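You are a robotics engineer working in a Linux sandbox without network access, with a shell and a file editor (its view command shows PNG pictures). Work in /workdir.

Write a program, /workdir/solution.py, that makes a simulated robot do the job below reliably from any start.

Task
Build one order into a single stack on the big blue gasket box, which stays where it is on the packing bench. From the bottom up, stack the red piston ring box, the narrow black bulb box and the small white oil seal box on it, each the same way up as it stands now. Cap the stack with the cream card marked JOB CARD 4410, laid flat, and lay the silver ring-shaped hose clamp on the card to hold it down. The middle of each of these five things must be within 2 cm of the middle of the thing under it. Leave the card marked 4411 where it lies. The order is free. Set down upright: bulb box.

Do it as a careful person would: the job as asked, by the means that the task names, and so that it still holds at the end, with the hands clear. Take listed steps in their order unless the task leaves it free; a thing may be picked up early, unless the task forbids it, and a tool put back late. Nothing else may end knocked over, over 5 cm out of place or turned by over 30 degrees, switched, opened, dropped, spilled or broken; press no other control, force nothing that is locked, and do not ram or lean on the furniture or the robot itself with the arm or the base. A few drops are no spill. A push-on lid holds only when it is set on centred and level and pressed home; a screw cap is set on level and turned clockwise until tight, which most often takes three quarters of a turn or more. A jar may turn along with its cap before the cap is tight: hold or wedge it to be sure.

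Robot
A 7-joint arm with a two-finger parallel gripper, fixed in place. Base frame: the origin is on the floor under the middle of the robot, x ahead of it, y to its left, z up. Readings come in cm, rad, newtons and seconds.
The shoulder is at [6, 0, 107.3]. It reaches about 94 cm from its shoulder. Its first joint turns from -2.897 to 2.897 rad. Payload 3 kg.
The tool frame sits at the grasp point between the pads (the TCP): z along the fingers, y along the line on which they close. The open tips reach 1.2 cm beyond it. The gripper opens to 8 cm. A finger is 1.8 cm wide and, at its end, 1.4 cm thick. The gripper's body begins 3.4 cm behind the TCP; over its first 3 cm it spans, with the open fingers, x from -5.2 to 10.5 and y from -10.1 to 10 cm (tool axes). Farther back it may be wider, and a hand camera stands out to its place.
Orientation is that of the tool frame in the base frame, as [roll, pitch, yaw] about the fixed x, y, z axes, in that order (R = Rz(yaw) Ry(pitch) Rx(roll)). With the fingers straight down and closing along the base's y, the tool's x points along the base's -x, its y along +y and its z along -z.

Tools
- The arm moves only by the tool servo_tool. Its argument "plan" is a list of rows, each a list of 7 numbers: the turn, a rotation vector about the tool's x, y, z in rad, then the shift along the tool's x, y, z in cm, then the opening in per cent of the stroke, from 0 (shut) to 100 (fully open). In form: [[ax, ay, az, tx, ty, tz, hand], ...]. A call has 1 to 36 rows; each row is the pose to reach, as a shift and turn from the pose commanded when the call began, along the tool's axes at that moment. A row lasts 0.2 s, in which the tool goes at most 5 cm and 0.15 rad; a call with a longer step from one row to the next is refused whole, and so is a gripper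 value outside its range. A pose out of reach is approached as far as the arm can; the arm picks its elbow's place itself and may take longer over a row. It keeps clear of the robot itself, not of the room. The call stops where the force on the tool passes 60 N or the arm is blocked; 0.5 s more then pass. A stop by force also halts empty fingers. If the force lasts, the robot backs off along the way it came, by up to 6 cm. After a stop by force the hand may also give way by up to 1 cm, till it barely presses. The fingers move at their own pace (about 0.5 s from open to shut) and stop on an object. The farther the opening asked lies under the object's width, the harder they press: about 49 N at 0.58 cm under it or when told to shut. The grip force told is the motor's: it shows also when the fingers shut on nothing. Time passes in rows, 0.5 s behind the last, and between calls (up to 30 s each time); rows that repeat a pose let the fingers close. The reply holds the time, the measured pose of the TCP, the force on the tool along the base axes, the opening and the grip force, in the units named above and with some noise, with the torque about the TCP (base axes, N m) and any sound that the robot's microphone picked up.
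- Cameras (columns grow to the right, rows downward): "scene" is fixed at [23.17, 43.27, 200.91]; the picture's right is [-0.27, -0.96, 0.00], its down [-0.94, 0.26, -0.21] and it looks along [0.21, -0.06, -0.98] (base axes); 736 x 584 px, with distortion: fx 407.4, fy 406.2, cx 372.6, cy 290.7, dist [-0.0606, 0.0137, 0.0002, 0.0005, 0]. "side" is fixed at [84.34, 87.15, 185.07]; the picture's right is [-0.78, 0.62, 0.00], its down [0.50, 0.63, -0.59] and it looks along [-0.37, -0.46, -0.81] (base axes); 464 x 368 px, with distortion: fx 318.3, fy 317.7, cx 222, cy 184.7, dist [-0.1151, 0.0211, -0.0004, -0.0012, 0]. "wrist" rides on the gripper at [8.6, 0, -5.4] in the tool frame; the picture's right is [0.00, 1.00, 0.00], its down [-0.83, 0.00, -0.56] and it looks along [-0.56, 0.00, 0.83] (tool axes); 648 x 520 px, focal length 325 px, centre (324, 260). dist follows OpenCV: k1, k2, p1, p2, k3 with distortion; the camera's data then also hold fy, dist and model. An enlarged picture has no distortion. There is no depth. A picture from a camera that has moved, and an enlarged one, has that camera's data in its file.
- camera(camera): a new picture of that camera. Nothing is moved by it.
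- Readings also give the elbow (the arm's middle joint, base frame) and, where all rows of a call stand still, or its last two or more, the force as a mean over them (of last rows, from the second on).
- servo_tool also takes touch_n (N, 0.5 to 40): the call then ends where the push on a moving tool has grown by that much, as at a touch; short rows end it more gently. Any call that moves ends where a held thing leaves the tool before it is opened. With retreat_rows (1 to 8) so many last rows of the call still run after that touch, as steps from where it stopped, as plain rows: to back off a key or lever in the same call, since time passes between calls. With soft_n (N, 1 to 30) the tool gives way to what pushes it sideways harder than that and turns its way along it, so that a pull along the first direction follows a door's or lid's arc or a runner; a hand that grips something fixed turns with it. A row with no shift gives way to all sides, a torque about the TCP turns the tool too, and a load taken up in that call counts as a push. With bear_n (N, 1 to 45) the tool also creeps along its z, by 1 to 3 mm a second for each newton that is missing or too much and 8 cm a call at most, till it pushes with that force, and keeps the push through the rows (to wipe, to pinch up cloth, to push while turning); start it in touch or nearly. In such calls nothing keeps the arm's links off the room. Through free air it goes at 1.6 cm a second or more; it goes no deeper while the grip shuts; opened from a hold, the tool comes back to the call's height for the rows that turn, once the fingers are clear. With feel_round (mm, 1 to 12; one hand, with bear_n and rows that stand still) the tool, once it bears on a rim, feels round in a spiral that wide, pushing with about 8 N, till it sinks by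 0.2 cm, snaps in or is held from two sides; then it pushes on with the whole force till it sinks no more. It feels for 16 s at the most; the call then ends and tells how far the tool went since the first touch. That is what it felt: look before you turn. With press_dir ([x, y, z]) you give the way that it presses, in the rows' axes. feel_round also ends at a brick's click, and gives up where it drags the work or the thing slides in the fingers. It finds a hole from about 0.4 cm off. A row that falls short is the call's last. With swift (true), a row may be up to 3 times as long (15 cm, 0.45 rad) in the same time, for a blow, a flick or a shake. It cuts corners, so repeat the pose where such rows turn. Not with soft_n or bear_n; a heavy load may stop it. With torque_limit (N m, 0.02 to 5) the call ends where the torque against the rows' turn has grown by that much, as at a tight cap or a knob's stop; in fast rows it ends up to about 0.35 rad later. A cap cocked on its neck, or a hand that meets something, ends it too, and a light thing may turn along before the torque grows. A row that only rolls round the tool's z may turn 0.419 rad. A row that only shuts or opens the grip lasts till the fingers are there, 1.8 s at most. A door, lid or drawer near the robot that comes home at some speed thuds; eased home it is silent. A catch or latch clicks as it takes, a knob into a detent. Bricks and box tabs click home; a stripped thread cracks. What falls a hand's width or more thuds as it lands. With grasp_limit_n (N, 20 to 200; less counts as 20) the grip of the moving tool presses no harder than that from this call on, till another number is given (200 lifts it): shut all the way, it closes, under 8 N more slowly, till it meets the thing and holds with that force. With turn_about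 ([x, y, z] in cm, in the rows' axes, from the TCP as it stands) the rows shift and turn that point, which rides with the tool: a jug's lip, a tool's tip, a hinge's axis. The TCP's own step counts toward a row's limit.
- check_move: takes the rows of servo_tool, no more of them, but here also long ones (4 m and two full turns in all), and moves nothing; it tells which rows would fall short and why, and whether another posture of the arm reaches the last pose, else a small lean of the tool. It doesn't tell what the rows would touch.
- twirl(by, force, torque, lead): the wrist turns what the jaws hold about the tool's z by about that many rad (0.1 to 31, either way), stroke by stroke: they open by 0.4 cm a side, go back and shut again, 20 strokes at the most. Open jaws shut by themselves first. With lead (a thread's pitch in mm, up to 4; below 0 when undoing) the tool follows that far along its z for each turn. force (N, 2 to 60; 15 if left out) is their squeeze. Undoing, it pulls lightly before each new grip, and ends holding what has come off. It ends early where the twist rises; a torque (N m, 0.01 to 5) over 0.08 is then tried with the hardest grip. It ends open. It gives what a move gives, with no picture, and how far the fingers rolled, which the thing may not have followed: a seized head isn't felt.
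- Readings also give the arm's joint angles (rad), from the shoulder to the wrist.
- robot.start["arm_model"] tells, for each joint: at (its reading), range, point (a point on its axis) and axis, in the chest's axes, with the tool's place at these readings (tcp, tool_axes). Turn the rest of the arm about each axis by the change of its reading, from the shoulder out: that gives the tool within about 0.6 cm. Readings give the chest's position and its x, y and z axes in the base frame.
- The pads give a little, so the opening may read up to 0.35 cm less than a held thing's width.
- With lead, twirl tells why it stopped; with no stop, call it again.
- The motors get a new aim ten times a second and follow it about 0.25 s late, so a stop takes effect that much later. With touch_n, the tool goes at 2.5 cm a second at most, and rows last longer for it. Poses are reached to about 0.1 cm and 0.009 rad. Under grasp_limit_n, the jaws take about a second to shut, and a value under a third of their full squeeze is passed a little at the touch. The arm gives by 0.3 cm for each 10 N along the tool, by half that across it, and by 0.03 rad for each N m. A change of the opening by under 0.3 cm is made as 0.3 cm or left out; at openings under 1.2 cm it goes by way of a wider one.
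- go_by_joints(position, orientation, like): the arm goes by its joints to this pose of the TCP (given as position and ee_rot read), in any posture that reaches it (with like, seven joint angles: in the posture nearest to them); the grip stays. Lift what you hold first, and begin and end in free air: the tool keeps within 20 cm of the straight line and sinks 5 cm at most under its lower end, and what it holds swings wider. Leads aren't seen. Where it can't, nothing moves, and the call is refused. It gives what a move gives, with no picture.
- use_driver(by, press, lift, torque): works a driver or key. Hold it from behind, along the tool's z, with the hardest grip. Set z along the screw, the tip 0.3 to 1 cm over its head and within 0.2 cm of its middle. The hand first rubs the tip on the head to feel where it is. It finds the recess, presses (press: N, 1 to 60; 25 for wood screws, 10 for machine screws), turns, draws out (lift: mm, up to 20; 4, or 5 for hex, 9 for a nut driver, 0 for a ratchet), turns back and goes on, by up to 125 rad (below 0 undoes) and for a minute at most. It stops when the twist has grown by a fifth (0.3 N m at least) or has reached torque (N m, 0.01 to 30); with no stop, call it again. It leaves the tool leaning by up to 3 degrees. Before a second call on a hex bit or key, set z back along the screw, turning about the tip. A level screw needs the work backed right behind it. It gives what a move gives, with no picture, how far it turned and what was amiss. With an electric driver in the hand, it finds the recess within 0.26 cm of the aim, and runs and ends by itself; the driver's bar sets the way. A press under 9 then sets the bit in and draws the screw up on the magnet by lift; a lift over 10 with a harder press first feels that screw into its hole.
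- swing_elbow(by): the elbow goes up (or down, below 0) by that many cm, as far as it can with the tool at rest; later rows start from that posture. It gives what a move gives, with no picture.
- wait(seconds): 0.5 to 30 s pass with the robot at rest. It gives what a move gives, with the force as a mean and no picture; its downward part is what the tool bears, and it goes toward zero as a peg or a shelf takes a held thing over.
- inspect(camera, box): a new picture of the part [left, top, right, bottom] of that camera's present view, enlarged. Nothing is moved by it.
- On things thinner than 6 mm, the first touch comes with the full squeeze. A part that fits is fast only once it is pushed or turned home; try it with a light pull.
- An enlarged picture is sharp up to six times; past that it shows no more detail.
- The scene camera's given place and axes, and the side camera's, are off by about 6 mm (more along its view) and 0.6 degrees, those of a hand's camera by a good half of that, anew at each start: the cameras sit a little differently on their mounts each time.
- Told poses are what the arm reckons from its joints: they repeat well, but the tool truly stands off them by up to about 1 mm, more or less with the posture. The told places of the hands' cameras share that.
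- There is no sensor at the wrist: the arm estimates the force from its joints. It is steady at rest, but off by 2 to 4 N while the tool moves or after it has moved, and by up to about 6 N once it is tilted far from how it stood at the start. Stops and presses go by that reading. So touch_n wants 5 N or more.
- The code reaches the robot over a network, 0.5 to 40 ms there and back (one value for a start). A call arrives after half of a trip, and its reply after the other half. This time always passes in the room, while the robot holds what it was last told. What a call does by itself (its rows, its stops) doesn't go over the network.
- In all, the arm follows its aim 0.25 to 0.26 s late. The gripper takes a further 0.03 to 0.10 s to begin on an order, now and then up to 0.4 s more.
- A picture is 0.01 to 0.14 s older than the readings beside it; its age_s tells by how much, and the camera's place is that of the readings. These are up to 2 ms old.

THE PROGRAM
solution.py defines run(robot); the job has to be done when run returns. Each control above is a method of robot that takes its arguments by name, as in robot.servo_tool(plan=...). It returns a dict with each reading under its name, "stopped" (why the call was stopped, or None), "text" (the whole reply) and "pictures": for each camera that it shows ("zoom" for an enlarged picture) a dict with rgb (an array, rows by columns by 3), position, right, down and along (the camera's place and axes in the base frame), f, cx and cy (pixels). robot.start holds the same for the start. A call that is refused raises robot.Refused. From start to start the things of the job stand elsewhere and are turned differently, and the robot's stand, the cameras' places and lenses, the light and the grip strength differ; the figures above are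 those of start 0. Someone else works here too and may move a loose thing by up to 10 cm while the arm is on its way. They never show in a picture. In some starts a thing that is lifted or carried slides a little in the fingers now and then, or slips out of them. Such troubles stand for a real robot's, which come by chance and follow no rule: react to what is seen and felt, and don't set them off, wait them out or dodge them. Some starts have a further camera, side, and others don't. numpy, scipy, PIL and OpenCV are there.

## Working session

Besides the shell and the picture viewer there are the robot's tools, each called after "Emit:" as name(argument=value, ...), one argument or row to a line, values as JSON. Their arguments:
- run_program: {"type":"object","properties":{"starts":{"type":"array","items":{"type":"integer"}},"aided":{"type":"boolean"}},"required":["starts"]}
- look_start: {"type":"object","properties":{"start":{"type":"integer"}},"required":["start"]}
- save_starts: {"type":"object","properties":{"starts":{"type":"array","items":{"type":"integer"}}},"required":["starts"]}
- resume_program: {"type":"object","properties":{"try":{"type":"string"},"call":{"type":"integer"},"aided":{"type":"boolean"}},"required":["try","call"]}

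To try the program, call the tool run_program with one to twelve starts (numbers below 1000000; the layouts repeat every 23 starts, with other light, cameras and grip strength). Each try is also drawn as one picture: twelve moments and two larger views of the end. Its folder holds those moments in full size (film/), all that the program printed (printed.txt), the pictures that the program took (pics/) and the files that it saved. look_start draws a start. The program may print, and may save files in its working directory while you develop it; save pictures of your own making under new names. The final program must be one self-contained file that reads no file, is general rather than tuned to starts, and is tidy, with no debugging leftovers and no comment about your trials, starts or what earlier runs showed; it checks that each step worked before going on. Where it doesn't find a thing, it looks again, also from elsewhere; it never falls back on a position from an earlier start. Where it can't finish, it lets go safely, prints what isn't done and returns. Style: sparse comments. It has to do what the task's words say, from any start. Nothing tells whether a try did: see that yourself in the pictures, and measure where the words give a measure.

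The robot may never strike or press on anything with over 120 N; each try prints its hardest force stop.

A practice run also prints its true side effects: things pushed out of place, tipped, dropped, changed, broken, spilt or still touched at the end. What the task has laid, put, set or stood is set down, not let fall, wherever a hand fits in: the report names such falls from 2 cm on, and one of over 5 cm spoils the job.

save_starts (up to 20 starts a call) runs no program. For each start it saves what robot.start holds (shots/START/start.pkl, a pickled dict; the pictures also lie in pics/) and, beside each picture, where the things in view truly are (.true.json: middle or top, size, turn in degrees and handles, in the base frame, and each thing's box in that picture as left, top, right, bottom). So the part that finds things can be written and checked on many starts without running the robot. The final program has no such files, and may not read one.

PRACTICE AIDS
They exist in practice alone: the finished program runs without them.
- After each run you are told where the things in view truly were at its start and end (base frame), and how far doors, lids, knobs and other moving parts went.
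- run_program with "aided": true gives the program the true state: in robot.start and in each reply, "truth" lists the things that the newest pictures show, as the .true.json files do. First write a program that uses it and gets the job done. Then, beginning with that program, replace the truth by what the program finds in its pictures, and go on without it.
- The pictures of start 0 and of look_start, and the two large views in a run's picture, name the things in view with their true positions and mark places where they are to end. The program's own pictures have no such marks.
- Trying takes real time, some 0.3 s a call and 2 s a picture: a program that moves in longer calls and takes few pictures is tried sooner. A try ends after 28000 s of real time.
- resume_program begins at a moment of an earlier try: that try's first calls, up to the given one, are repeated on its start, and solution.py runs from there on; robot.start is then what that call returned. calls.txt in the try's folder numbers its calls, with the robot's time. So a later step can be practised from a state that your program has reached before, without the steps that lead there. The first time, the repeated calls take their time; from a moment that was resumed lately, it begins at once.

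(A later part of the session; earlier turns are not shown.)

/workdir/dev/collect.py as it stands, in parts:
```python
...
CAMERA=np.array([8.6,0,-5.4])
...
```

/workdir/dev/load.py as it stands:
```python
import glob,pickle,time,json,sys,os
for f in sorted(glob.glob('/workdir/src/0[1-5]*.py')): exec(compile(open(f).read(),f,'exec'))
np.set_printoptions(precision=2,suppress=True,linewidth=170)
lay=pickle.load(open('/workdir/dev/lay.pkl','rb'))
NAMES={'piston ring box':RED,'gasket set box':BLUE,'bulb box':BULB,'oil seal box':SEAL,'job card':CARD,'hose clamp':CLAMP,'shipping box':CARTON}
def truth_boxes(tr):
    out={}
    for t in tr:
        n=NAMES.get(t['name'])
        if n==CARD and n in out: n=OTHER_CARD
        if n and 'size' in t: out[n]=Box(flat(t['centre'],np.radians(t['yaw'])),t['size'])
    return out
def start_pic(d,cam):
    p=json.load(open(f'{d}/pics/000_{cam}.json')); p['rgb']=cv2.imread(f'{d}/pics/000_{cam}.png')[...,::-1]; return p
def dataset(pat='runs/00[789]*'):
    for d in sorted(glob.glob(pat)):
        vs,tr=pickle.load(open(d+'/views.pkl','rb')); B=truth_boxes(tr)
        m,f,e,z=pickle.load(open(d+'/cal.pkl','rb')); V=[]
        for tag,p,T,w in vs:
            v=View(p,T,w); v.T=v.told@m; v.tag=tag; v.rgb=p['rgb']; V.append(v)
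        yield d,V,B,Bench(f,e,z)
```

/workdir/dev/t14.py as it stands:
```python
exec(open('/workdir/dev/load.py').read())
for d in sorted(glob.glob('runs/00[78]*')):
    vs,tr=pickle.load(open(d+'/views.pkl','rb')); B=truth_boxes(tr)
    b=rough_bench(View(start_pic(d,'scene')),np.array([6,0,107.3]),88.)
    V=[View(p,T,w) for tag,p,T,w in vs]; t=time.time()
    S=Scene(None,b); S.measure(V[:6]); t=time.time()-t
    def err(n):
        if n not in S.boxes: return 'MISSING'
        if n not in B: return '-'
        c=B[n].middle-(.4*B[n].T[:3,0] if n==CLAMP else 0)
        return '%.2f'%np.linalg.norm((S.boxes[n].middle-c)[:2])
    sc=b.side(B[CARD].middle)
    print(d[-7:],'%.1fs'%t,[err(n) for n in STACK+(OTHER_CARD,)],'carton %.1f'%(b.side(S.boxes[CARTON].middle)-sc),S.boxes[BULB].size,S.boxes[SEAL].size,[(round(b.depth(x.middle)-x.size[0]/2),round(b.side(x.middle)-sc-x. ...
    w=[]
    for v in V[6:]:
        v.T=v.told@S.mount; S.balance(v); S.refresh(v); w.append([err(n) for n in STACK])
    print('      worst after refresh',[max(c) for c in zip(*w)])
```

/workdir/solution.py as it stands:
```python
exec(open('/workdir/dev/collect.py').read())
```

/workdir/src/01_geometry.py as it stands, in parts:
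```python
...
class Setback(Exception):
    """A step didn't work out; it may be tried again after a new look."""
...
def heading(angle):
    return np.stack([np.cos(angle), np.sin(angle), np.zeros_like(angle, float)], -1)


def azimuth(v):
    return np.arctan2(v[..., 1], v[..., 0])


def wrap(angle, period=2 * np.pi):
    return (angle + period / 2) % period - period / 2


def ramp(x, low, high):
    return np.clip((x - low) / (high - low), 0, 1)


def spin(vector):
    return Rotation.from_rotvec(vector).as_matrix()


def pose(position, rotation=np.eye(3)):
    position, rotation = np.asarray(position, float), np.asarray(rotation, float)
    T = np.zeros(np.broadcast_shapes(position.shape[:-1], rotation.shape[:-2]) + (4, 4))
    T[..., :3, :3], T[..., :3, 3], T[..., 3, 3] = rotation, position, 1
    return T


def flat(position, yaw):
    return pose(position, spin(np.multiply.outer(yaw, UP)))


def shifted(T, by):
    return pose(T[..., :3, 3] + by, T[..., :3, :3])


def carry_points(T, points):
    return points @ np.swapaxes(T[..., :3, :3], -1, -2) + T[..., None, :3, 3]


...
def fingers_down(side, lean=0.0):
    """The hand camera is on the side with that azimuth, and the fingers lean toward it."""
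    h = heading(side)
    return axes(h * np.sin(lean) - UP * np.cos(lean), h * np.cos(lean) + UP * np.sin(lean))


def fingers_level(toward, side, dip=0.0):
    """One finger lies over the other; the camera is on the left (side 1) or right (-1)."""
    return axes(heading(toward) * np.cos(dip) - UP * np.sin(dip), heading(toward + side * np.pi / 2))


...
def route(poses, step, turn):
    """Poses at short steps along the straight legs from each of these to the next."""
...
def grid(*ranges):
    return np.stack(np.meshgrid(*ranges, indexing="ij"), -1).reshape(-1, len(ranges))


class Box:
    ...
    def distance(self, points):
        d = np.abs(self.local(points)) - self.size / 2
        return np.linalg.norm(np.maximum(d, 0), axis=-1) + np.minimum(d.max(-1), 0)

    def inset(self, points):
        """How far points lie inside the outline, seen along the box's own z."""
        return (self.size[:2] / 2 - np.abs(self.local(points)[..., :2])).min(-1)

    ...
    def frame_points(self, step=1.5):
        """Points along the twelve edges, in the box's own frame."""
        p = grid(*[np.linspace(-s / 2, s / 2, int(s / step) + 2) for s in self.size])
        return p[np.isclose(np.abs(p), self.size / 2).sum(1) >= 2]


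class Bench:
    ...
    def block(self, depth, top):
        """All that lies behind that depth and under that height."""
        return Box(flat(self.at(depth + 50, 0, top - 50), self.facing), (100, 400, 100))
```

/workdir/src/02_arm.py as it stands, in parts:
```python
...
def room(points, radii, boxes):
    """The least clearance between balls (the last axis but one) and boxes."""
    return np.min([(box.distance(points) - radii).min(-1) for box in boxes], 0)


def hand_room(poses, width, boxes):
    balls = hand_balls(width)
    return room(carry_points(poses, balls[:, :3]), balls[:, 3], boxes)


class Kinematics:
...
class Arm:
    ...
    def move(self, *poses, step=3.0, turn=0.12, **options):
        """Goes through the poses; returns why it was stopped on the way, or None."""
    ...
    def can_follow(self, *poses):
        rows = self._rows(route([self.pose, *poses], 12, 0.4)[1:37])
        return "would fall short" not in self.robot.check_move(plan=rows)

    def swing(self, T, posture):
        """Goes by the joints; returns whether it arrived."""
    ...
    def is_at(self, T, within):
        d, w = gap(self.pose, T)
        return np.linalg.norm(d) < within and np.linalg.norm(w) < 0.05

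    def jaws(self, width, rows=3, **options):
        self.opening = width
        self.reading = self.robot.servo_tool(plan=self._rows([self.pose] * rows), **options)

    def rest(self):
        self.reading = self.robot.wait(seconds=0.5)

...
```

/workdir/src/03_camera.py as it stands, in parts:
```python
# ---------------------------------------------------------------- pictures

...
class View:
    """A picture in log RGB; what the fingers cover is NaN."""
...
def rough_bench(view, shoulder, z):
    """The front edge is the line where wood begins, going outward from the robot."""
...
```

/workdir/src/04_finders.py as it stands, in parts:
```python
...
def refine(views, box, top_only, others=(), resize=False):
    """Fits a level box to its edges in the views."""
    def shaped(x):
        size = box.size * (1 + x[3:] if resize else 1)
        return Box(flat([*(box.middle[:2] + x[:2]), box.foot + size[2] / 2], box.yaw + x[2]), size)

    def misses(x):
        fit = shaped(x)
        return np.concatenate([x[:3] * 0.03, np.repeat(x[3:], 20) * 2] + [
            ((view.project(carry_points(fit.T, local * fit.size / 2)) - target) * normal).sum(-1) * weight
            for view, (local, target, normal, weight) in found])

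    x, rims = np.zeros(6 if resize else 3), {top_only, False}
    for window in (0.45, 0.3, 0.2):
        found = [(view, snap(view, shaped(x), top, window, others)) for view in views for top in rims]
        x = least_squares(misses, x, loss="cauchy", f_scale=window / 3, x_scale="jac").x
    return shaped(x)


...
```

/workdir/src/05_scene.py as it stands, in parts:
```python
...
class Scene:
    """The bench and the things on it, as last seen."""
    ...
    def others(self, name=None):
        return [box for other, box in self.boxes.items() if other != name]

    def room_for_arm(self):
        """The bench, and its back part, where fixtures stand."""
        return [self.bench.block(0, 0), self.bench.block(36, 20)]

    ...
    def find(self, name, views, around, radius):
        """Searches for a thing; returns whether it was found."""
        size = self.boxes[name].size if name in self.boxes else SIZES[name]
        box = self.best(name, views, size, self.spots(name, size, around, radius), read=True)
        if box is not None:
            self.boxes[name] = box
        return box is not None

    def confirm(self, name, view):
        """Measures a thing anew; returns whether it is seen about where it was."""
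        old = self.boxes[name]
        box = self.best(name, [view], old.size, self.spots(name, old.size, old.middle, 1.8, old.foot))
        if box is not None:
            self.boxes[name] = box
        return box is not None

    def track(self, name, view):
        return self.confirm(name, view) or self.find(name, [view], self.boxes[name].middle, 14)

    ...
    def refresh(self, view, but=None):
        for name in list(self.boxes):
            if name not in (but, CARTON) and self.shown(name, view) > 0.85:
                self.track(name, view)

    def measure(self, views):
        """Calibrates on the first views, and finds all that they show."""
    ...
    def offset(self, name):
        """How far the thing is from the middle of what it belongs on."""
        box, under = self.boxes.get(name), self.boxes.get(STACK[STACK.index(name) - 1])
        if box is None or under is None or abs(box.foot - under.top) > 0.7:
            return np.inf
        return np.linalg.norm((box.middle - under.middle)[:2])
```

```bash
cd /workdir && python - <<'EOF'
s=open('src/04_finders.py').read()
s=s.replace("size = box.size * (1 + x[3:] if resize else 1)","size = box.size * (1 + np.r_[x[3:], 0] if resize else 1)").replace("np.zeros(6 if resize else 3)","np.zeros(5 if resize else 3)")
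open('src/04_finders.py','w').write(s)
EOF
cat > src/06_plans.py <<'EOF'
# ---------------------------------------------------------------- planning
# A plan is a list of options (cost, poses, details) for Kinematics.choose.

OVERHANG_DEPTH = 2.0    # how far inside the edge a thing's middle stays when it is slid out
TILT = 0.85             # of the piston ring box as it is set down on its far edge
DIAGONAL = np.arctan2(SIZES[CARD][1], SIZES[CARD][0])
LEANS = (0, 0.2, 0.4, 0.55, 0.7, -0.2, -0.4, -0.55)


def backed(T, by):
    return shifted(T, -by * T[:3, 2])


def lifted(T, z, shoulder):
    """The pose at that height, drawn in as far as the arm's reach asks for."""
    wrist = backed(T, 21)[:3, 3] - shoulder
    rise, radius = z - T[2, 3], np.hypot(*wrist[:2])
    allowed = np.sqrt(max(np.linalg.norm(wrist), 70) ** 2 - (wrist[2] + rise) ** 2)
    return shifted(T, UP * rise - heading(azimuth(wrist)) * max(0, radius - allowed))


def load_room(poses, box, boxes):
    """Clearance of a box whose frame takes these poses."""
    return room(carry_points(poses, box.frame_points()), 0, boxes)


def grips_from_above(scene, name):
    """Options: hover and grip; details: the opening and the width expected."""
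    box, options = scene.boxes[name], []
    obstacles = [other for other in scene.obstacles(name) if other.top > box.foot + 0.3]
    floor = [scene.bench.block(-100, box.foot - scene.bench.z)]
    if name == CLAMP:
        ways = [(box.yaw + turn + k * np.pi, box.size[0], abs(turn)) for k in (0, 1) for turn in (0, -0.3, 0.3, -0.55, 0.55)]
    else:
        ways = [(box.yaw + k * np.pi / 2, box.size[1 - k % 2], 0) for k in range(4)]
    for (side, width, cost), lean, spare in itertools.product(ways, LEANS, (2.4, 1.2)):
        opening = min(STROKE, width + spare)
        if opening < width + 0.5 or (spare < 2 and opening == STROKE):
            continue
        T = pose([*box.middle[:2], box.top - 2.1 + 1.5 * abs(lean)], fingers_down(side, lean))
        T = shifted(T, UP * max(0, (0.15 if name == CLAMP else 0.45) - hand_room(T, opening, floor)))
        hover = backed(T, (box.top + 4.5 - T[2, 3]) / np.cos(lean))
        clear = min(hand_room(route([hover, T, shifted(T, 5 * UP)], 1.5, 1), opening, obstacles).min(), 2)
        if clear > 0.3:
            options.append((cost + 1.2 * abs(lean) + 0.8 * (2 - clear) + 0.4 * (spare < 2), [hover, T], (opening, width)))
    return options


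def grips_by_faces(scene, name, box, towards):
    """Options: view, approach and grip of a thing that overhangs; details: the opening and the width."""
    opening, options = 3.2 if name == CARD else 6.6, []
    obstacles = scene.obstacles(name)
    shifts = grid(np.arange(3.2, 7, 0.2), np.arange(-2, 2.1, 0.5) if name == CARD else (0,))
    for toward, side in itertools.product(towards, (1, -1)):
        places = box.middle + 0.15 * UP - shifts @ [heading(toward), heading(toward + np.pi / 2)]
        poses = pose(places, fingers_level(toward, side))
        bite = box.inset(carry_points(poses, np.array([[-0.6, 0, 0.6], [0.6, 0, 0.6]]))).min(1)
        clear = np.minimum(hand_room(poses, opening, obstacles + [box]), hand_room(poses, box.size[2] + 0.5, obstacles))
        if name == CARD:
            costs = 2 * ramp(bite, 1.4, 0.4) + 0.2 * np.abs(shifts[:, 1]) + 2 * ramp(shifts[:, 0], 5.6, 4.8)
        else:
            costs = 2 * ramp(bite, 2.0, 0.8) + 2 * wrap(toward - box.yaw, np.pi / 2) ** 2
        costs = np.where((bite > (0.4 if name == CARD else 0.8)) & (clear > 0.25), costs + ramp(clear, 0.45, 0.25) / 2, np.inf)
        if np.isfinite(costs.min()):
            T = poses[costs.argmin()]
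            path = [shifted(backed(T, 5), 6 * UP), backed(T, 5), T]
            if hand_room(route(path, 2, 1), opening, obstacles).min() > 0.25:
                options.append((costs.min(), path, (opening, box.size[2])))
    return options


def slide_way(scene, name, goal):
    """The cheapest free way for the thing over the bench to that pose, as (cost, poses), or None."""
    bench, box = scene.bench, scene.boxes[name]
    obstacles = scene.others(name) + scene.clutter
    least = min(0.7, load_room(box.T, box, obstacles) - 0.15)
    (d0, d1), (s0, s1) = (measure(np.array([box.middle, goal[:3, 3]])) for measure in (bench.depth, bench.side))
    turn, ways = wrap(azimuth(goal[:3, 0]) - box.yaw), []
    for depth, side, share in (((d0 + d1) / 2, (s0 + s1) / 2, 0.5), ((d0 + d1) / 2, s0, 0), (min(d0, d1 + 6), s0, 0),
                               (d0, s1, 0), ((d0 + d1) / 2, s1, 0), (min(d0, d1 + 3), s0, 0.7)):
        way = [box.T, flat(bench.at(depth, side, box.size[2] / 2), box.yaw + share * turn), goal]
        clear = load_room(route(way, 1.0, 0.1), box, obstacles)
        if clear.min() > least:
            legs = np.linalg.norm(np.diff([T[:3, 3] for T in way], axis=0), axis=1)
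            twist = abs(turn) * max(share / (legs[0] + 1), (1 - share) / (legs[1] + 1))
            ways.append((0.02 * legs.sum() + 8 * twist + 0.8 * ramp(clear[2:], 2.5, 0.3).max(initial=0), way))
    return min(ways, key=lambda way: way[0], default=None)


def slides(scene, name):
    """Options: the grip that would follow at the edge; details: the thing's way there."""
    bench, box, options = scene.bench, scene.boxes[name], []
    for toward, shift in itertools.product(bench.facing + np.arange(-0.45, 0.5, 0.15), np.arange(-12, 15, 3)):
        if name == CARD:
            turn = min((wrap(toward + way * DIAGONAL - box.yaw, np.pi) for way in (-1, 1)), key=abs)
        else:
            turn = wrap(toward - box.yaw, np.pi / 2)
        for share in (1, 0.5):
            goal = flat(bench.at(OVERHANG_DEPTH, bench.side(box.middle) + shift, box.size[2] / 2), box.yaw + share * turn)
            way = slide_way(scene, name, goal)
            for cost, poses, _ in grips_by_faces(scene, name, Box(goal, box.size), [toward]) if way else ():
                options.append((cost + way[0], poses, way[1]))
    return options


def drags(scene, name, way):
    """Options: hover, then the hand's way with both fingertips on the thing; details: the opening."""
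    box, options = scene.boxes[name], []
    obstacles = [other for other in scene.obstacles(name) if other.top > box.top]
    for side, lean in itertools.product(box.yaw + np.arange(16) * np.pi / 8, LEANS):
        R = fingers_down(side, lean)
        T = pose(box.middle + UP * box.size[2] / 2 - R @ [-0.8 * np.sign(lean), 0, TIP], R)
        for opening in np.arange(STROKE, 2, -0.5):
            if box.inset(carry_points(T, grid((-0.9, 0.9), (-opening / 2 - 1.3, opening / 2 + 1.3), (TIP,)))).min() > 0.25:
                break
        hand_way = [step @ np.linalg.inv(box.T) @ T for step in way]
        path = [shifted(T, 4 * UP), *hand_way, shifted(hand_way[-1], 4 * UP)]
        clear = min(hand_room(route(path, 3, 0.3), opening, obstacles).min(), 2)
        if clear > 0.4:
            across = abs(hand_way[-1][:3, 1] @ scene.bench.inward)
            options.append((1.2 * abs(lean) + 0.6 * (2 - clear) + 0.15 * (STROKE - opening) + 0.5 * across, path, opening))
    return options


def crossing(scene, name, hold, width, start, end, shoulder):
    """The lowest free way for a held thing from one hand pose to above another, or None."""
    box, obstacles = scene.boxes[name], scene.obstacles(name)
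    for z in max(start[2, 3] + 2.5, end[2, 3] + 2.5) + np.arange(0, 22, 2):
        up = shifted(start, UP * min(z - start[2, 3], 4))
        way = [up, lifted(start, z, shoulder), lifted(end, z, shoulder), shifted(end, 2.5 * UP)]
        poses = route(way[1:], 2.5, 0.2)
        if min(hand_room(poses, width, obstacles).min(), load_room(poses @ hold, box, obstacles).min()) > 1.5:
            return way
    return None


def tilted_landing(box, hold, spot, toward, top):
    """Hand poses that rest the box on its far edge, let its near edge down on the lower finger, and leave."""
    ahead = np.linalg.inv(hold)[:3, 2]
    yaw = toward - np.round(azimuth(ahead) / (np.pi / 2)) * np.pi / 2
    length = abs(flat(np.zeros(3), yaw)[:3, :3].T @ heading(toward)) @ box.size
    pivot = np.array([*spot[:2], top]) + heading(toward) * length / 2

    def tipped(angle):
        return pose(pivot, spin(heading(toward + np.pi / 2) * angle)) @ pose(-pivot)

    lying = flat([*spot[:2], top + box.size[2] / 2], yaw)
    touch = tipped(TILT) @ lying @ np.linalg.inv(hold)
    near_edge = (pivot - heading(toward) * length)[None]
    sagged = TILT - np.arcsin((STROKE - box.size[2]) / 2 / length)
    floor = [Box(pose([*spot[:2], top - 50]), (24, 24, 100))]
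    poses = [touch]
    for angle in np.arange(sagged, 0, -0.01):
        T = shifted(touch, (carry_points(tipped(angle), near_edge) - carry_points(tipped(sagged), near_edge))[0])
        if hand_room(T, STROKE, floor) < 0.35:
            break
        poses.append(T)
    away = shifted(poses[-1], -heading(toward) * 4.5)
    return [touch, poses[len(poses) // 2], poses[-1], away, shifted(away, 6 * UP - heading(toward))]
EOF
cat > src/07_job.py <<'EOF'
# ---------------------------------------------------------------- the job

CENTRED = 1.3           # a thing farther than this from the middle of its support is put right
GRIP_FORCE = 24


class Job:
    def __init__(self, robot):
        self.arm, self.kinematics = Arm(robot), Kinematics(robot.start)
        self.shoulder = self.kinematics.shoulder
        bench = rough_bench(View(robot.start["pictures"]["scene"]), self.shoulder, self.shoulder[2] - 19)
        self.scene, self.bench = Scene(self.arm, bench), bench
        self.held, self.hold, self.held_width = None, None, 0.0

    # -- getting about

    def choose(self, options, from_here=False):
        boxes = self.scene.room_for_arm() + self.scene.others(self.held)
        if from_here:
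            options = [(cost, [self.arm.pose, *poses], details) for cost, poses, details in options]
            return [(cost, poses[1:], details, q) for cost, poses, details, q
                    in self.kinematics.choose(options, boxes, start=self.arm.joints)]
        return self.kinematics.choose(options, boxes, near=self.arm.joints)

    def aloft(self, T):
        """The pose above, from which the arm may swing freely."""
        return lifted(T, max(T[2, 3], self.bench.z + 28 + 9 * abs(T[2, 1])), self.shoulder)

    def rise(self):
        here = self.arm.pose
        if self.aloft(here)[2, 3] > here[2, 3] + 1:
            self.arm.move(shifted(here, UP * min(5, self.aloft(here)[2, 3] - here[2, 3])), self.aloft(here))

    def approach(self, options, what):
        """Takes the best option that the arm can follow, and goes to its first pose."""
        obstacles = self.scene.obstacles(self.held)
        options = [(cost, [self.aloft(poses[0]), *poses], details) for cost, poses, details in options]
        self.rise()
        for _, poses, details, posture in self.choose(options)[:6]:
            if hand_room(route(poses[:2], 3, 1), STROKE, obstacles).min() < 0.5:
                continue
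            if self.arm.swing(poses[0], posture) and self.arm.can_follow(*poses[1:]):
                return poses[1:], details
        raise Setback(f"no way to {what}")

    def go(self, *poses, **options):
        stopped = self.arm.move(*poses, **options)
        if stopped or not self.arm.is_at(poses[-1], 0.8):
            raise Setback(f"a move was cut short ({stopped or 'out of reach'})")

    def feel(self, T, step):
        """Goes toward T until it touches something; returns whether it did."""
        before = None
        while self.arm.move(T, step=step, touch_n=6):
            here = self.arm.pose[:3, 3]
            if np.linalg.norm(T[:3, 3] - here) < 1.1 or (before is not None and np.linalg.norm(here - before) < 0.4):
                return True
            before = here
        return False

    # -- looking

    def look_from(self, eyes):
        """A view from the best of the options (cost, camera's place, tool's axes)."""
        self.approach([(cost, [pose(eye - R @ CAMERA, R)], None) for cost, eye, R in eyes], "a lookout")
        self.arm.rest()
        return self.scene.view()

    def look_at(self, point, height=38):
        outward, eyes = azimuth(point - self.shoulder), []
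        for back, turn, lean in itertools.product((0, 5, 10, 16), np.arange(8) * np.pi / 4, (0.25, 0.5, 0.75)):
            eye = np.array([*point[:2], max(self.bench.z + height, point[2] + 26)]) - heading(outward) * back
            R = fingers_down(outward + turn, lean)
            ray = (point - eye) @ R
            slant = np.arctan2(-ray[0], ray[2])
            if 0.05 < slant < 0.65 and abs(ray[1]) < 0.4 * ray[2]:
                eyes.append((0.08 * back + abs(slant - 0.35), eye, R))
        return self.look_from(eyes)

    def sweep(self, stations):
        """Views from over the bench's front: (side, height, camera's side of the hand, lean) each."""
        middle = self.bench.side(self.shoulder)
        return [self.look_from([(0.05 * back, self.bench.at(8 - back, middle + side, height),
                                 fingers_down(self.bench.facing + turn, lean)) for back in range(0, 20, 3)])
                for side, height, turn, lean in stations]

    def survey(self):
        self.arm.opening = 0.4
        self.arm.move(shifted(self.arm.pose, 2 * UP))
        self.scene.measure(self.sweep([(0, 36, np.pi, 0), (-12, 36, -np.pi / 2, 0.2), (16, 36, np.pi / 2, 0.2),
                                       (36, 42, 0, 0.68), (0, 42, 0, 0.68), (-36, 42, 0, 0.68)]))

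    def locate(self, name):
        """Looks where the thing was last seen, then over the whole bench."""
        scene = self.scene
        if name in scene.boxes:
            view = self.look_at(scene.boxes[name].middle)
            found = scene.track(name, view)
            scene.refresh(view, but=name)
            if found:
                return
        for side in (0, 22, -22, 42, -42):
            view, = self.sweep([(side, 44, 0, 0.75)])
            scene.refresh(view, but=name)
            if scene.find(name, [view], view.eye, 45):
                return
        raise Setback(f"the {name} isn't found")

    def last_look(self, name):
        """How the thing's pose differs from the one planned for, as a transform."""
        old = self.scene.boxes[name]
        view = self.scene.view()
        if not self.scene.confirm(name, view):
            raise Setback(f"the {name} is no longer where it was")
        new = self.scene.boxes[name]
        turn = 0 if name == CLAMP else wrap(new.yaw - old.yaw, np.pi / 2)
        if abs(turn) > 0.15:
            raise Setback(f"the {name} has been turned")
        self.scene.boxes[name] = Box(flat(new.middle, old.yaw + turn), new.size)
        return self.scene.boxes[name].T @ np.linalg.inv(old.T)

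    # -- handling

    def slide_out(self, name):
        """Presses two fingertips on the thing and draws it part way over the edge."""
        for _, _, way, _ in self.choose(slides(self.scene, name))[:5]:
            options = drags(self.scene, name, way)
            if self.choose(options):
                break
        else:
            raise Setback(f"no free way to the edge for the {name}")
        poses, self.arm.opening = self.approach(options, f"slide the {name}")
        self.go(poses[0])
        change = self.last_look(name)
        start = change @ poses[1]
        self.go(shifted(start, 1.2 * UP), step=1.0, touch_n=10)
        if not self.feel(shifted(start, -0.8 * UP), 0.2) or abs(self.arm.pose[2, 3] - start[2, 3]) > 0.7:
            raise Setback(f"the top of the {name} isn't felt")
        path = [shifted(T, UP * (self.arm.pose[2, 3] - T[2, 3])) for T in poses[2:-1]]
        stopped = self.arm.move(*path, step=0.8, turn=0.05, bear_n=8, press_dir=(-UP @ start[:3, :3]).tolist())
        self.arm.move(shifted(self.arm.pose, 4 * UP), step=1.0)
        self.scene.boxes[name] = Box(way[-1], self.scene.boxes[name].size)
        if stopped:
            raise Setback(f"the {name} stuck on its way ({stopped})")

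    def take(self, name, options):
        poses, (self.arm.opening, width) = self.approach(options, f"take the {name}")
        self.go(poses[0])
        change = self.last_look(name)
        poses = [change @ T for T in poses]
        if len(poses) == 2:
            self.go(poses[0])
        else:
            self.go(poses[1], step=1.5)
        if self.feel(poses[-1], 0.5):
            self.arm.move(poses[-2], step=1.0)
            raise Setback(f"the fingers met something at the {name}")
        self.arm.jaws(0, rows=7, grasp_limit_n=GRIP_FORCE)
        self.held, self.held_width = name, width
        self.hold = np.linalg.inv(self.arm.pose) @ self.scene.boxes[name].T
        self.check_hold()

    def check_hold(self):
        if self.held == CARD:
            holding = 0.015 < self.arm.width < 0.4
        else:
            holding = abs(self.arm.width - self.held_width + 0.1) < 0.55
        if not holding:
            raise Setback(f"the {self.held} isn't in the hand")

    def carry(self, landings):
        """Brings the held thing above the first pose of the best landing (cost, poses); returns its poses."""
        scene, name, here, options = self.scene, self.held, self.arm.pose, []
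        for cost, poses in landings:
            way = crossing(scene, name, self.hold, self.arm.width, here, poses[0], self.shoulder)
            if way:
                turn = np.linalg.norm(gap(here, poses[0])[1])
                options.append((cost + 0.25 * turn + 0.03 * (way[1][2, 3] - poses[0][2, 3]), way + poses, len(way)))
        for _, poses, count, _ in self.choose(options, from_here=True)[:6]:
            if self.arm.can_follow(*poses):
                self.go(poses[0], step=1.0)
                self.check_hold()
                self.go(*poses[1:count], step=2.5, turn=0.1)
                self.check_hold()
                return poses[count:]
        raise Setback(f"no way to carry the {name}")

    def let_go(self, opening, box):
        self.arm.jaws(opening, rows=5)
        self.scene.boxes[self.held], self.held = box, None

    def set_down(self, spot, level, wanted_yaw=None):
        """Sets down a thing that is held from above."""
        box, landings = self.scene.boxes[self.held], []
        obstacles = [other for other in self.scene.obstacles(self.held) if other.top > level + 0.3]
        opening = min(STROKE, self.held_width + 2.4)
        for yaw in (box.yaw if wanted_yaw is None else wanted_yaw) + np.arange(16) * np.pi / 8:
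            T = flat([*spot[:2], level + box.size[2] / 2], yaw) @ np.linalg.inv(self.hold)
            poses = [T, backed(T, 6)]
            clear = hand_room(np.array(poses), opening, obstacles).min()
            if clear > 0.5:
                askew = 0 if wanted_yaw is None else 3 * abs(wrap(yaw - wanted_yaw, np.pi / 2))
                landings.append((askew + ramp(clear, 3, 0), poses))
        T, _ = self.carry(landings)
        if not self.feel(shifted(T, -0.7 * UP), 0.15):
            raise Setback(f"nothing is felt under the {self.held}")
        self.check_hold()
        self.let_go(opening, Box(T @ self.hold, box.size))
        self.go(backed(self.arm.pose, 6), step=1.0)

    def tilt_down(self, under):
        """Sets down the box that is held by its faces."""
        box, landings = self.scene.boxes[self.held], []
        for toward in self.bench.facing + np.arange(-1.2, 1.3, 0.15):
            poses = tilted_landing(box, self.hold, under.middle, toward, under.top)
            clear = hand_room(np.array(poses), STROKE, [x for x in self.scene.obstacles(self.held) if x is not under]).min()
            if clear > 0.8 and hand_room(np.array(poses[1:]), STROKE, [under]).min() > 0.2:
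                landings.append((ramp(clear, 3, 0), poses))
        poses = self.carry(landings)
        if not self.feel(shifted(poses[0], -0.8 * UP), 0.15):
            raise Setback(f"nothing is felt under the {self.held}")
        self.check_hold()
        lying = Box(flat([*under.middle[:2], under.top + box.size[2] / 2], azimuth((poses[0] @ self.hold)[:3, 0])), box.size)
        self.let_go(STROKE, lying)
        self.go(*poses[1:4], step=0.5)
        self.go(poses[4])

    def card_landings(self, under, hold):
        """Options for laying the card: the lower finger has to stay beside the box under it."""
        obstacles, landings = self.scene.obstacles(CARD), []
        for toward, back in itertools.product(self.bench.facing + np.arange(-1.3, 1.35, 0.1), (0, 0.3, 0.6, 0.9)):
            card = flat([*under.middle[:2], under.top + 0.25], toward - azimuth(np.linalg.inv(hold)[:3, 2]))
            T = shifted(card @ np.linalg.inv(hold), -heading(toward) * back)
            clear = min(hand_room(T, 0.1, obstacles), hand_room(np.array([T, backed(T, 5)]), 2.4, obstacles).min())
            if clear > 0.35:
                landings.append((1.5 * back + 2 * ramp(clear, 0.8, 0.35), [T, backed(T, 5)]))
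        return landings

    def lay_card(self, under):
        T, away = self.carry(self.card_landings(under, self.hold))
        self.feel(T, 0.25)
        self.let_go(2.4, Box(shifted(T @ self.hold, -0.22 * UP), self.scene.boxes[CARD].size))
        self.go(away, step=0.7)

    def card_approach(self, spot, level):
        """The direction from which the level hand comes to that place most easily."""
        options = [(0, [pose([*(spot - heading(toward) * 5.5)[:2], level], fingers_level(toward, side))], toward)
                   for toward in self.bench.facing + np.arange(-1.2, 0.1, 0.15) for side in (1, -1)]
        found = self.choose(options[:24])
        return found[0][2] if found else None

    def by_faces(self, name):
        towards = self.bench.facing + np.arange(-0.7, 0.71, 0.1)
        for _ in range(3):
            options = grips_by_faces(self.scene, name, self.scene.boxes[name], towards)
            if any(cost < 3.5 for cost, *_ in self.choose(options)):
                return self.take(name, options)
            self.slide_out(name)
            self.locate(name)
        raise Setback(f"the {name} doesn't come over the edge")

    def park(self, name):
        """Moves a thing out of the card's way."""
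        scene, bench = self.scene, self.bench
        self.locate(name)
        spots = grid(np.arange(6, 24, 2), bench.side(scene.boxes[CARD].middle) + np.arange(-40, -14, 2))
        spots = bench.at(spots[:, 0], spots[:, 1], 0.3)
        clear = np.min([box.distance(spots) for box in scene.others(name) + scene.clutter], 0)
        spot = spots[np.argmax(np.minimum(clear, 10) - 0.05 * np.linalg.norm(spots - self.shoulder, axis=1))]
        self.take(name, grips_from_above(scene, name))
        self.set_down(spot, bench.z)

    def stack(self, name):
        scene = self.scene
        self.locate(name)
        if name == CARD and not self.choose(slides(scene, CARD)):
            self.park(CLAMP)
            self.locate(name)
        if name in (RED, CARD):
            self.by_faces(name)
        else:
            self.take(name, grips_from_above(scene, name))
        under = scene.boxes[STACK[STACK.index(name) - 1]]
        if name == RED:
            self.tilt_down(under)
        elif name == CARD:
            self.lay_card(under)
        else:
            self.set_down(under.middle, under.top, self.card_approach(under.middle, under.top + 3) if name == SEAL else None)
        self.locate(name)

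    def recover(self):
        if self.held:
            self.let_go(STROKE, self.scene.boxes[self.held])
        self.arm.move(backed(self.arm.pose, 4), step=1.0)

    def undone(self):
        return [name for name in STACK[1:] if self.scene.offset(name) > CENTRED]

    def work(self):
        self.survey()
        for _ in range(9):
            if not self.undone():
                break
            try:
                self.stack(self.undone()[0])
            except Setback as setback:
                print(f"Trying again: {setback}.")
                self.recover()
        self.rise()
        print("Not done:", self.undone())


def run(robot):
    Job(robot).work()
EOF
cat > dev/wrap.py <<'EOF'
# dev harness: runs the sources with logging (log.txt, views.pkl)
import glob,pickle,time,traceback,warnings
warnings.filterwarnings('ignore')
for _f in sorted(glob.glob('/workdir/src/0*.py')): exec(compile(open(_f).read(),_f,'exec'))
np.set_printoptions(precision=2,suppress=True,linewidth=200)
_NAMES={'piston ring box':RED,'gasket set box':BLUE,'bulb box':BULB,'oil seal box':SEAL,'job card':CARD,'hose clamp':CLAMP}
_L=open('log.txt','w'); _V=[]; _N=[0]; _T={}
def log(*a): print(*a,file=_L,flush=True)
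class Spy:
    def __init__(s,r): s.r=r; s.start=r.start; s.Refused=r.Refused; s.last=None
    def __getattr__(s,k):
        def f(**kw):
            _N[0]+=1; o=getattr(s.r,k)(**kw); s.last=o
            if k in('servo_tool','go_by_joints'):
                ex={a:b for a,b in kw.items() if a not in('plan','position','orientation','like','press_dir')}
                log(f'   #{_N[0]} {k[:5]} t={o["clock"]:.0f} n={len(kw.get("plan",[]))} p={np.array(o["position"])} F={np.array(o["force"]).round(0)} w={o["width"]:.2f} g={o["grasp_force"]:.0f}',ex or '',('STOP '+str(o['stopped'])) if o['stopped'] else '',*[l for l in o['text'].split('\n') if 'sound' in l.lower() or 'heard' in l.lower()])
            if k=='check_move' and 'would fall short' in o: log('   check:',o['text'][:300])
            if k=='camera' and 'truth' in o:
                _T.clear()
                for t in o['truth']:
                    n=_NAMES.get(t['name'])
                    if n: _T.setdefault(n,t)
            return o
        return f
def _trace(cls,name):
    g=getattr(cls,name)
    def f(self,*a,**k):
        log(name,*[x for x in a if isinstance(x,str)]); return g(self,*a,**k)
    setattr(cls,name,f)
for _n in ('stack','slide_out','take','carry','let_go','locate','last_look','park','recover','nudge','stand_up','put_back'):
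    if hasattr(Job,_n): _trace(Job,_n)
_ch=Job.choose
def _choose(self,options,*a,**k):
    t=time.time(); r=_ch(self,options,*a,**k)
    if len(options) and len(options[0][1])>2: log(f'   choose {len(options)} -> {len(r)}',r and f'cost {r[0][0]:.2f} (least {min(o[0] for o in options):.2f}) q {r[0][3]}',f'{time.time()-t:.1f}s')
    return r
Job.choose=_choose
_vw=Scene.view
def _view(self,*a,**k):
    pic=self.arm.picture; box=[]
    self.arm.picture=lambda c:(box.append(pic(c)),box[-1])[1]
    v=_vw(self,*a,**k); del self.arm.picture
    p=dict(box[0]); p['rgb']=_N[0]
    _V.append(dict(n=_N[0],pic=p,tool=self.arm.pose,width=self.arm.width,mount=self.mount,bench=vars(self.bench).copy(),boxes={n:(b.T,b.size) for n,b in self.boxes.items()},truth=dict(_T),wood=v.wood))
    log(f'   #{_N[0]} view'); return v
Scene.view=_view
_be=Scene.best
def _best(self,name,views,*a,**k):
    b=_be(self,name,views,*a,**k); t=_T.get(name)
    if len(views)==1:
        e=None if b is None or not t else b.middle-t['centre']+(.4*heading(np.radians(t['yaw'])) if name==CLAMP else 0)
        if b is None or (e is not None and np.linalg.norm(e)>.3): log('   SEE',name,'NONE' if b is None else f'{b.middle} yaw {np.degrees(b.yaw):.0f} err {e}','truth',t and (t['centre'],t['yaw'],t['tilt']))
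    return b
Scene.best=_best
_print=print
def print(*a,**k):
    if 'file' not in k: _print('>>',*a,file=_L,flush=True)
    _print(*a,**k)
_run=run
def run(robot):
    t=time.process_time()
    try: _run(Spy(robot))
    except Exception: log(traceback.format_exc()); _print(traceback.format_exc()[-700:])
    finally: pickle.dump(_V,open('seen.pkl','wb')); log('cpu',round(time.process_time()-t))
EOF
echo "exec(open('/workdir/dev/wrap.py').read())" > solution.py; sed -i "s/0\[1-5\]/0[1-9]/" dev/load.py; python -c "exec(open('/workdir/dev/load.py').read())"; cat runs/008_start46/calls.txt | head -12
```

```text
1 1.4 s servo_tool
2 4.1 s go_by_joints
3 5.1 s wait
4 5.1 s camera
5 7.8 s go_by_joints
6 8.9 s wait
7 8.9 s camera
8 13.6 s go_by_joints
9 14.6 s wait
10 14.6 s camera
11 20.2 s go_by_joints
12 21.2 s wait
```

Emit:
run_program(
  starts=[0],
  aided=true,
)

```text
start 0: the program ran to its end; ended at 154 s after 102 calls; force stops 0; side effects: none; picture: runs/009_start0/film.png
truly, at the start (base frame, cm): piston ring box middle [85.2, 9.1, 89.8], turned 6.0 degrees; gasket set box middle [59.5, 41.9, 90.1], turned 18.0 degrees; bulb box middle [18.7, 75.5, 92.3], turned 28.0 degrees; oil seal box middle [41.1, 60.1, 89.8], turned -69.0 degrees; job card middle [32.4, 76.9, 88.3], turned -45.0 degrees; hose clamp middle [47.2, 66.6, 88.9], turned 48.0 degrees
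truly, at the end (base frame, cm): piston ring box middle [60.3, 42.7, 93.3], turned 38.0 degrees; gasket set box middle [59.5, 41.9, 90.1], turned 18.0 degrees; bulb box middle [18.7, 75.5, 92.3], turned 28.0 degrees; oil seal box middle [41.1, 60.1, 89.8], turned -69.0 degrees; job card middle [32.4, 76.9, 88.3], turned -45.0 degrees; hose clamp middle [47.2, 66.6, 88.9], turned 48.0 degrees; shipping box middle [71.3, 69.1, 94.8], turned -45.0 degrees
truly, parts that move: label printer print button slides from 0 (shut) to 6 (open) mm: -0 at the start, -0 to -0 on the way, -0 at the end; packing bench top right drawer slides from 0 (shut) to 400 (open) mm: 0 at the start, 0 to 0 on the way, 0 at the end; packing bench top centre drawer slides from 0 (shut) to 400 (open) mm: 0 at the start, 0 to 0 on the way, 0 at the end
Trying again: no free way to the edge for the piston ring box.
Trying again: no free way to the edge for the piston ring box.
Trying again: no free way to the edge for the piston ring box.
Trying again: no free way to the edge for the piston ring box.
Trying again: no free way to the edge for the piston ring box.
Trying again: no free way to the edge for the piston ring box.
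Trying again: no free way to the edge for the piston ring box.
Trying again: no free way to the edge for the piston ring box.
Not done: ['piston ring box', 'bulb box', 'oil seal box', 'job card 4410', 'hose clamp']
```

```bash
cd /workdir; sed -n 14,85p runs/009_start0/log.txt | cut -c1-220
```

```text
stack piston ring box
locate piston ring box
   #26 go_by t=46 n=0 p=[ 80.46   8.57 117.35] F=[1. 1. 0.] w=0.38 g=0  
   #29 view
slide_out piston ring box
   choose 252 -> 41 cost 1.24 (least 0.75) q [-0.39  0.4   0.32  2.24  2.17  1.16 -1.23] 0.2s
   choose 128 -> 29 cost 1.14 (least 0.23) q [ 0.17  0.83 -0.09  1.14  0.08  0.97 -0.03] 0.2s
   choose 128 -> 15 cost 1.14 (least 0.23) q [ 0.18  0.54 -0.09  1.13  0.05  1.28 -0.02] 0.2s
   #30 go_by t=54 n=0 p=[ 80.5    8.56 116.25] F=[ 0. -1. -2.] w=0.38 g=0  
   #32 servo t=56 n=8 p=[85.74  9.16 96.59] F=[-1. -1.  1.] w=6.44 g=0  
last_look piston ring box
   #33 view
   #34 servo t=58 n=4 p=[85.75  9.19 93.85] F=[-1.  0.  0.] w=6.44 g=0 {'touch_n': 10} 
   #35 servo t=61 n=12 p=[85.76  9.2  92.67] F=[-2.  0. -0.] w=6.44 g=0 {'touch_n': 6} STOP stopped in row 11: the force on the tool changed by as much as was asked; the commanded pose now lies on the row's line, as far 
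   #36 servo t=65 n=18 p=[74.84 15.33 92.63] F=[ 2. -1.  9.] w=6.47 g=1 {'bear_n': 8} 
   #37 servo t=66 n=5 p=[74.71 15.49 96.09] F=[-0. -1. -1.] w=6.44 g=0  
locate piston ring box
   #38 servo t=69 n=9 p=[ 71.25  14.82 116.29] F=[-1.  1. -1.] w=6.44 g=0  
   #39 go_by t=72 n=0 p=[ 68.38  18.88 118.93] F=[-0.  1. -2.] w=6.44 g=0  
   #42 view
   choose 23 -> 21 cost 1.53 (least 1.11) q [-0.4   0.41  0.32  2.22  2.15  1.16 -1.22] 0.1s
take piston ring box
   choose 23 -> 15 cost 1.58 (least 1.11) q [-0.23 -0.11  0.19  2.13  1.98  0.92 -0.58] 0.2s
   #43 go_by t=77 n=0 p=[ 68.7    8.34 125.26] F=[-1. -1.  2.] w=6.44 g=0  
   #45 servo t=80 n=11 p=[68.67  8.48 95.97] F=[2. 0. 2.] w=6.44 g=0  
last_look piston ring box
   #46 view
   #47 servo t=82 n=6 p=[68.87  8.51 89.92] F=[-0. -0.  3.] w=6.44 g=0  
   #48 servo t=85 n=12 p=[72.48 12.06 89.97] F=[-0. -0.  1.] w=6.44 g=0 {'touch_n': 6} 
   #49 servo t=88 n=7 p=[72.47 12.03 89.89] F=[-0. -0.  1.] w=2.94 g=20 {'grasp_limit_n': 24} 
carry
   choose 17 -> 11 cost 0.49 (least 0.29) q [-0.18  0.62  0.18  2.05  2.24  1.18 -1.27] 0.1s
   #51 servo t=90 n=5 p=[72.42 12.07 93.88] F=[-0.  0. -1.] w=2.90 g=22  
   #52 servo t=95 n=19 p=[ 60.06  41.59 102.25] F=[-1. -0. -2.] w=2.90 g=23  
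   #53 servo t=99 n=21 p=[ 59.97  41.57 100.13] F=[-0. -0.  0.] w=2.90 g=22 {'touch_n': 6} STOP stopped in row 17: the force on the tool changed by as much as was asked; the commanded pose now lies on the row's line, as 
   #54 servo t=100 n=10 p=[ 59.94  41.53 100.08] F=[ 2. -1.  1.] w=2.90 g=22 {'touch_n': 6} STOP stopped in row 4: the force on the tool changed by as much as was asked; the commanded pose now lies on the row's line, as 
let_go
   #55 servo t=102 n=5 p=[ 60.07  41.53 100.07] F=[ 0. -1. -1.] w=7.98 g=0  
   #56 servo t=106 n=19 p=[55.21 38.07 96.67] F=[-1.  1. -2.] w=7.94 g=0  
   #57 servo t=108 n=4 p=[ 54.33  37.5  102.61] F=[ 0. -0. -2.] w=7.94 g=0  
locate piston ring box
   #58 servo t=110 n=8 p=[ 54.33  37.47 122.18] F=[-0. -2. -2.] w=7.94 g=0  
   #59 go_by t=115 n=0 p=[ 52.58  42.69 118.93] F=[ 0.  1. -1.] w=7.94 g=0  
   #62 view
   SEE gasket box NONE truth ([59.5, 41.9, 90.1], 18.0, 0)
   SEE gasket box [52.87 39.71 90.02] yaw 18 err [-6.63 -2.19 -0.08] truth ([59.5, 41.9, 90.1], 18.0, 0)
stack piston ring box
locate piston ring box
   #63 go_by t=118 n=0 p=[ 53.38  43.48 118.95] F=[-1. -0.  0.] w=7.94 g=0  
   #66 view
slide_out piston ring box
>> Trying again: no free way to the edge for the piston ring box.
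recover
   #67 servo t=122 n=5 p=[ 52.41  43.62 122.82] F=[ 0.  0. -1.] w=7.94 g=0  
stack piston ring box
locate piston ring box
   #68 go_by t=122 n=0 p=[ 53.41  43.44 118.95] F=[-0.  2. -1.] w=7.94 g=0  
   #71 view
slide_out piston ring box
>> Trying again: no free way to the edge for the piston ring box.
recover
   #72 servo t=126 n=5 p=[ 52.42  43.55 122.78] F=[ 0.  1. -1.] w=7.94 g=0  
stack piston ring box
locate piston ring box
   #73 go_by t=127 n=0 p=[ 53.42  43.45 118.9 ] F=[ 1.  1. -0.] w=7.94 g=0  
   #76 view
slide_out piston ring box
>> Trying again: no free way to the edge for the piston ring box.
recover
   #77 servo t=131 n=5 p=[ 52.44  43.56 122.85] F=[ 1.  1. -2.] w=7.94 g=0  
stack piston ring box
locate piston ring box
```

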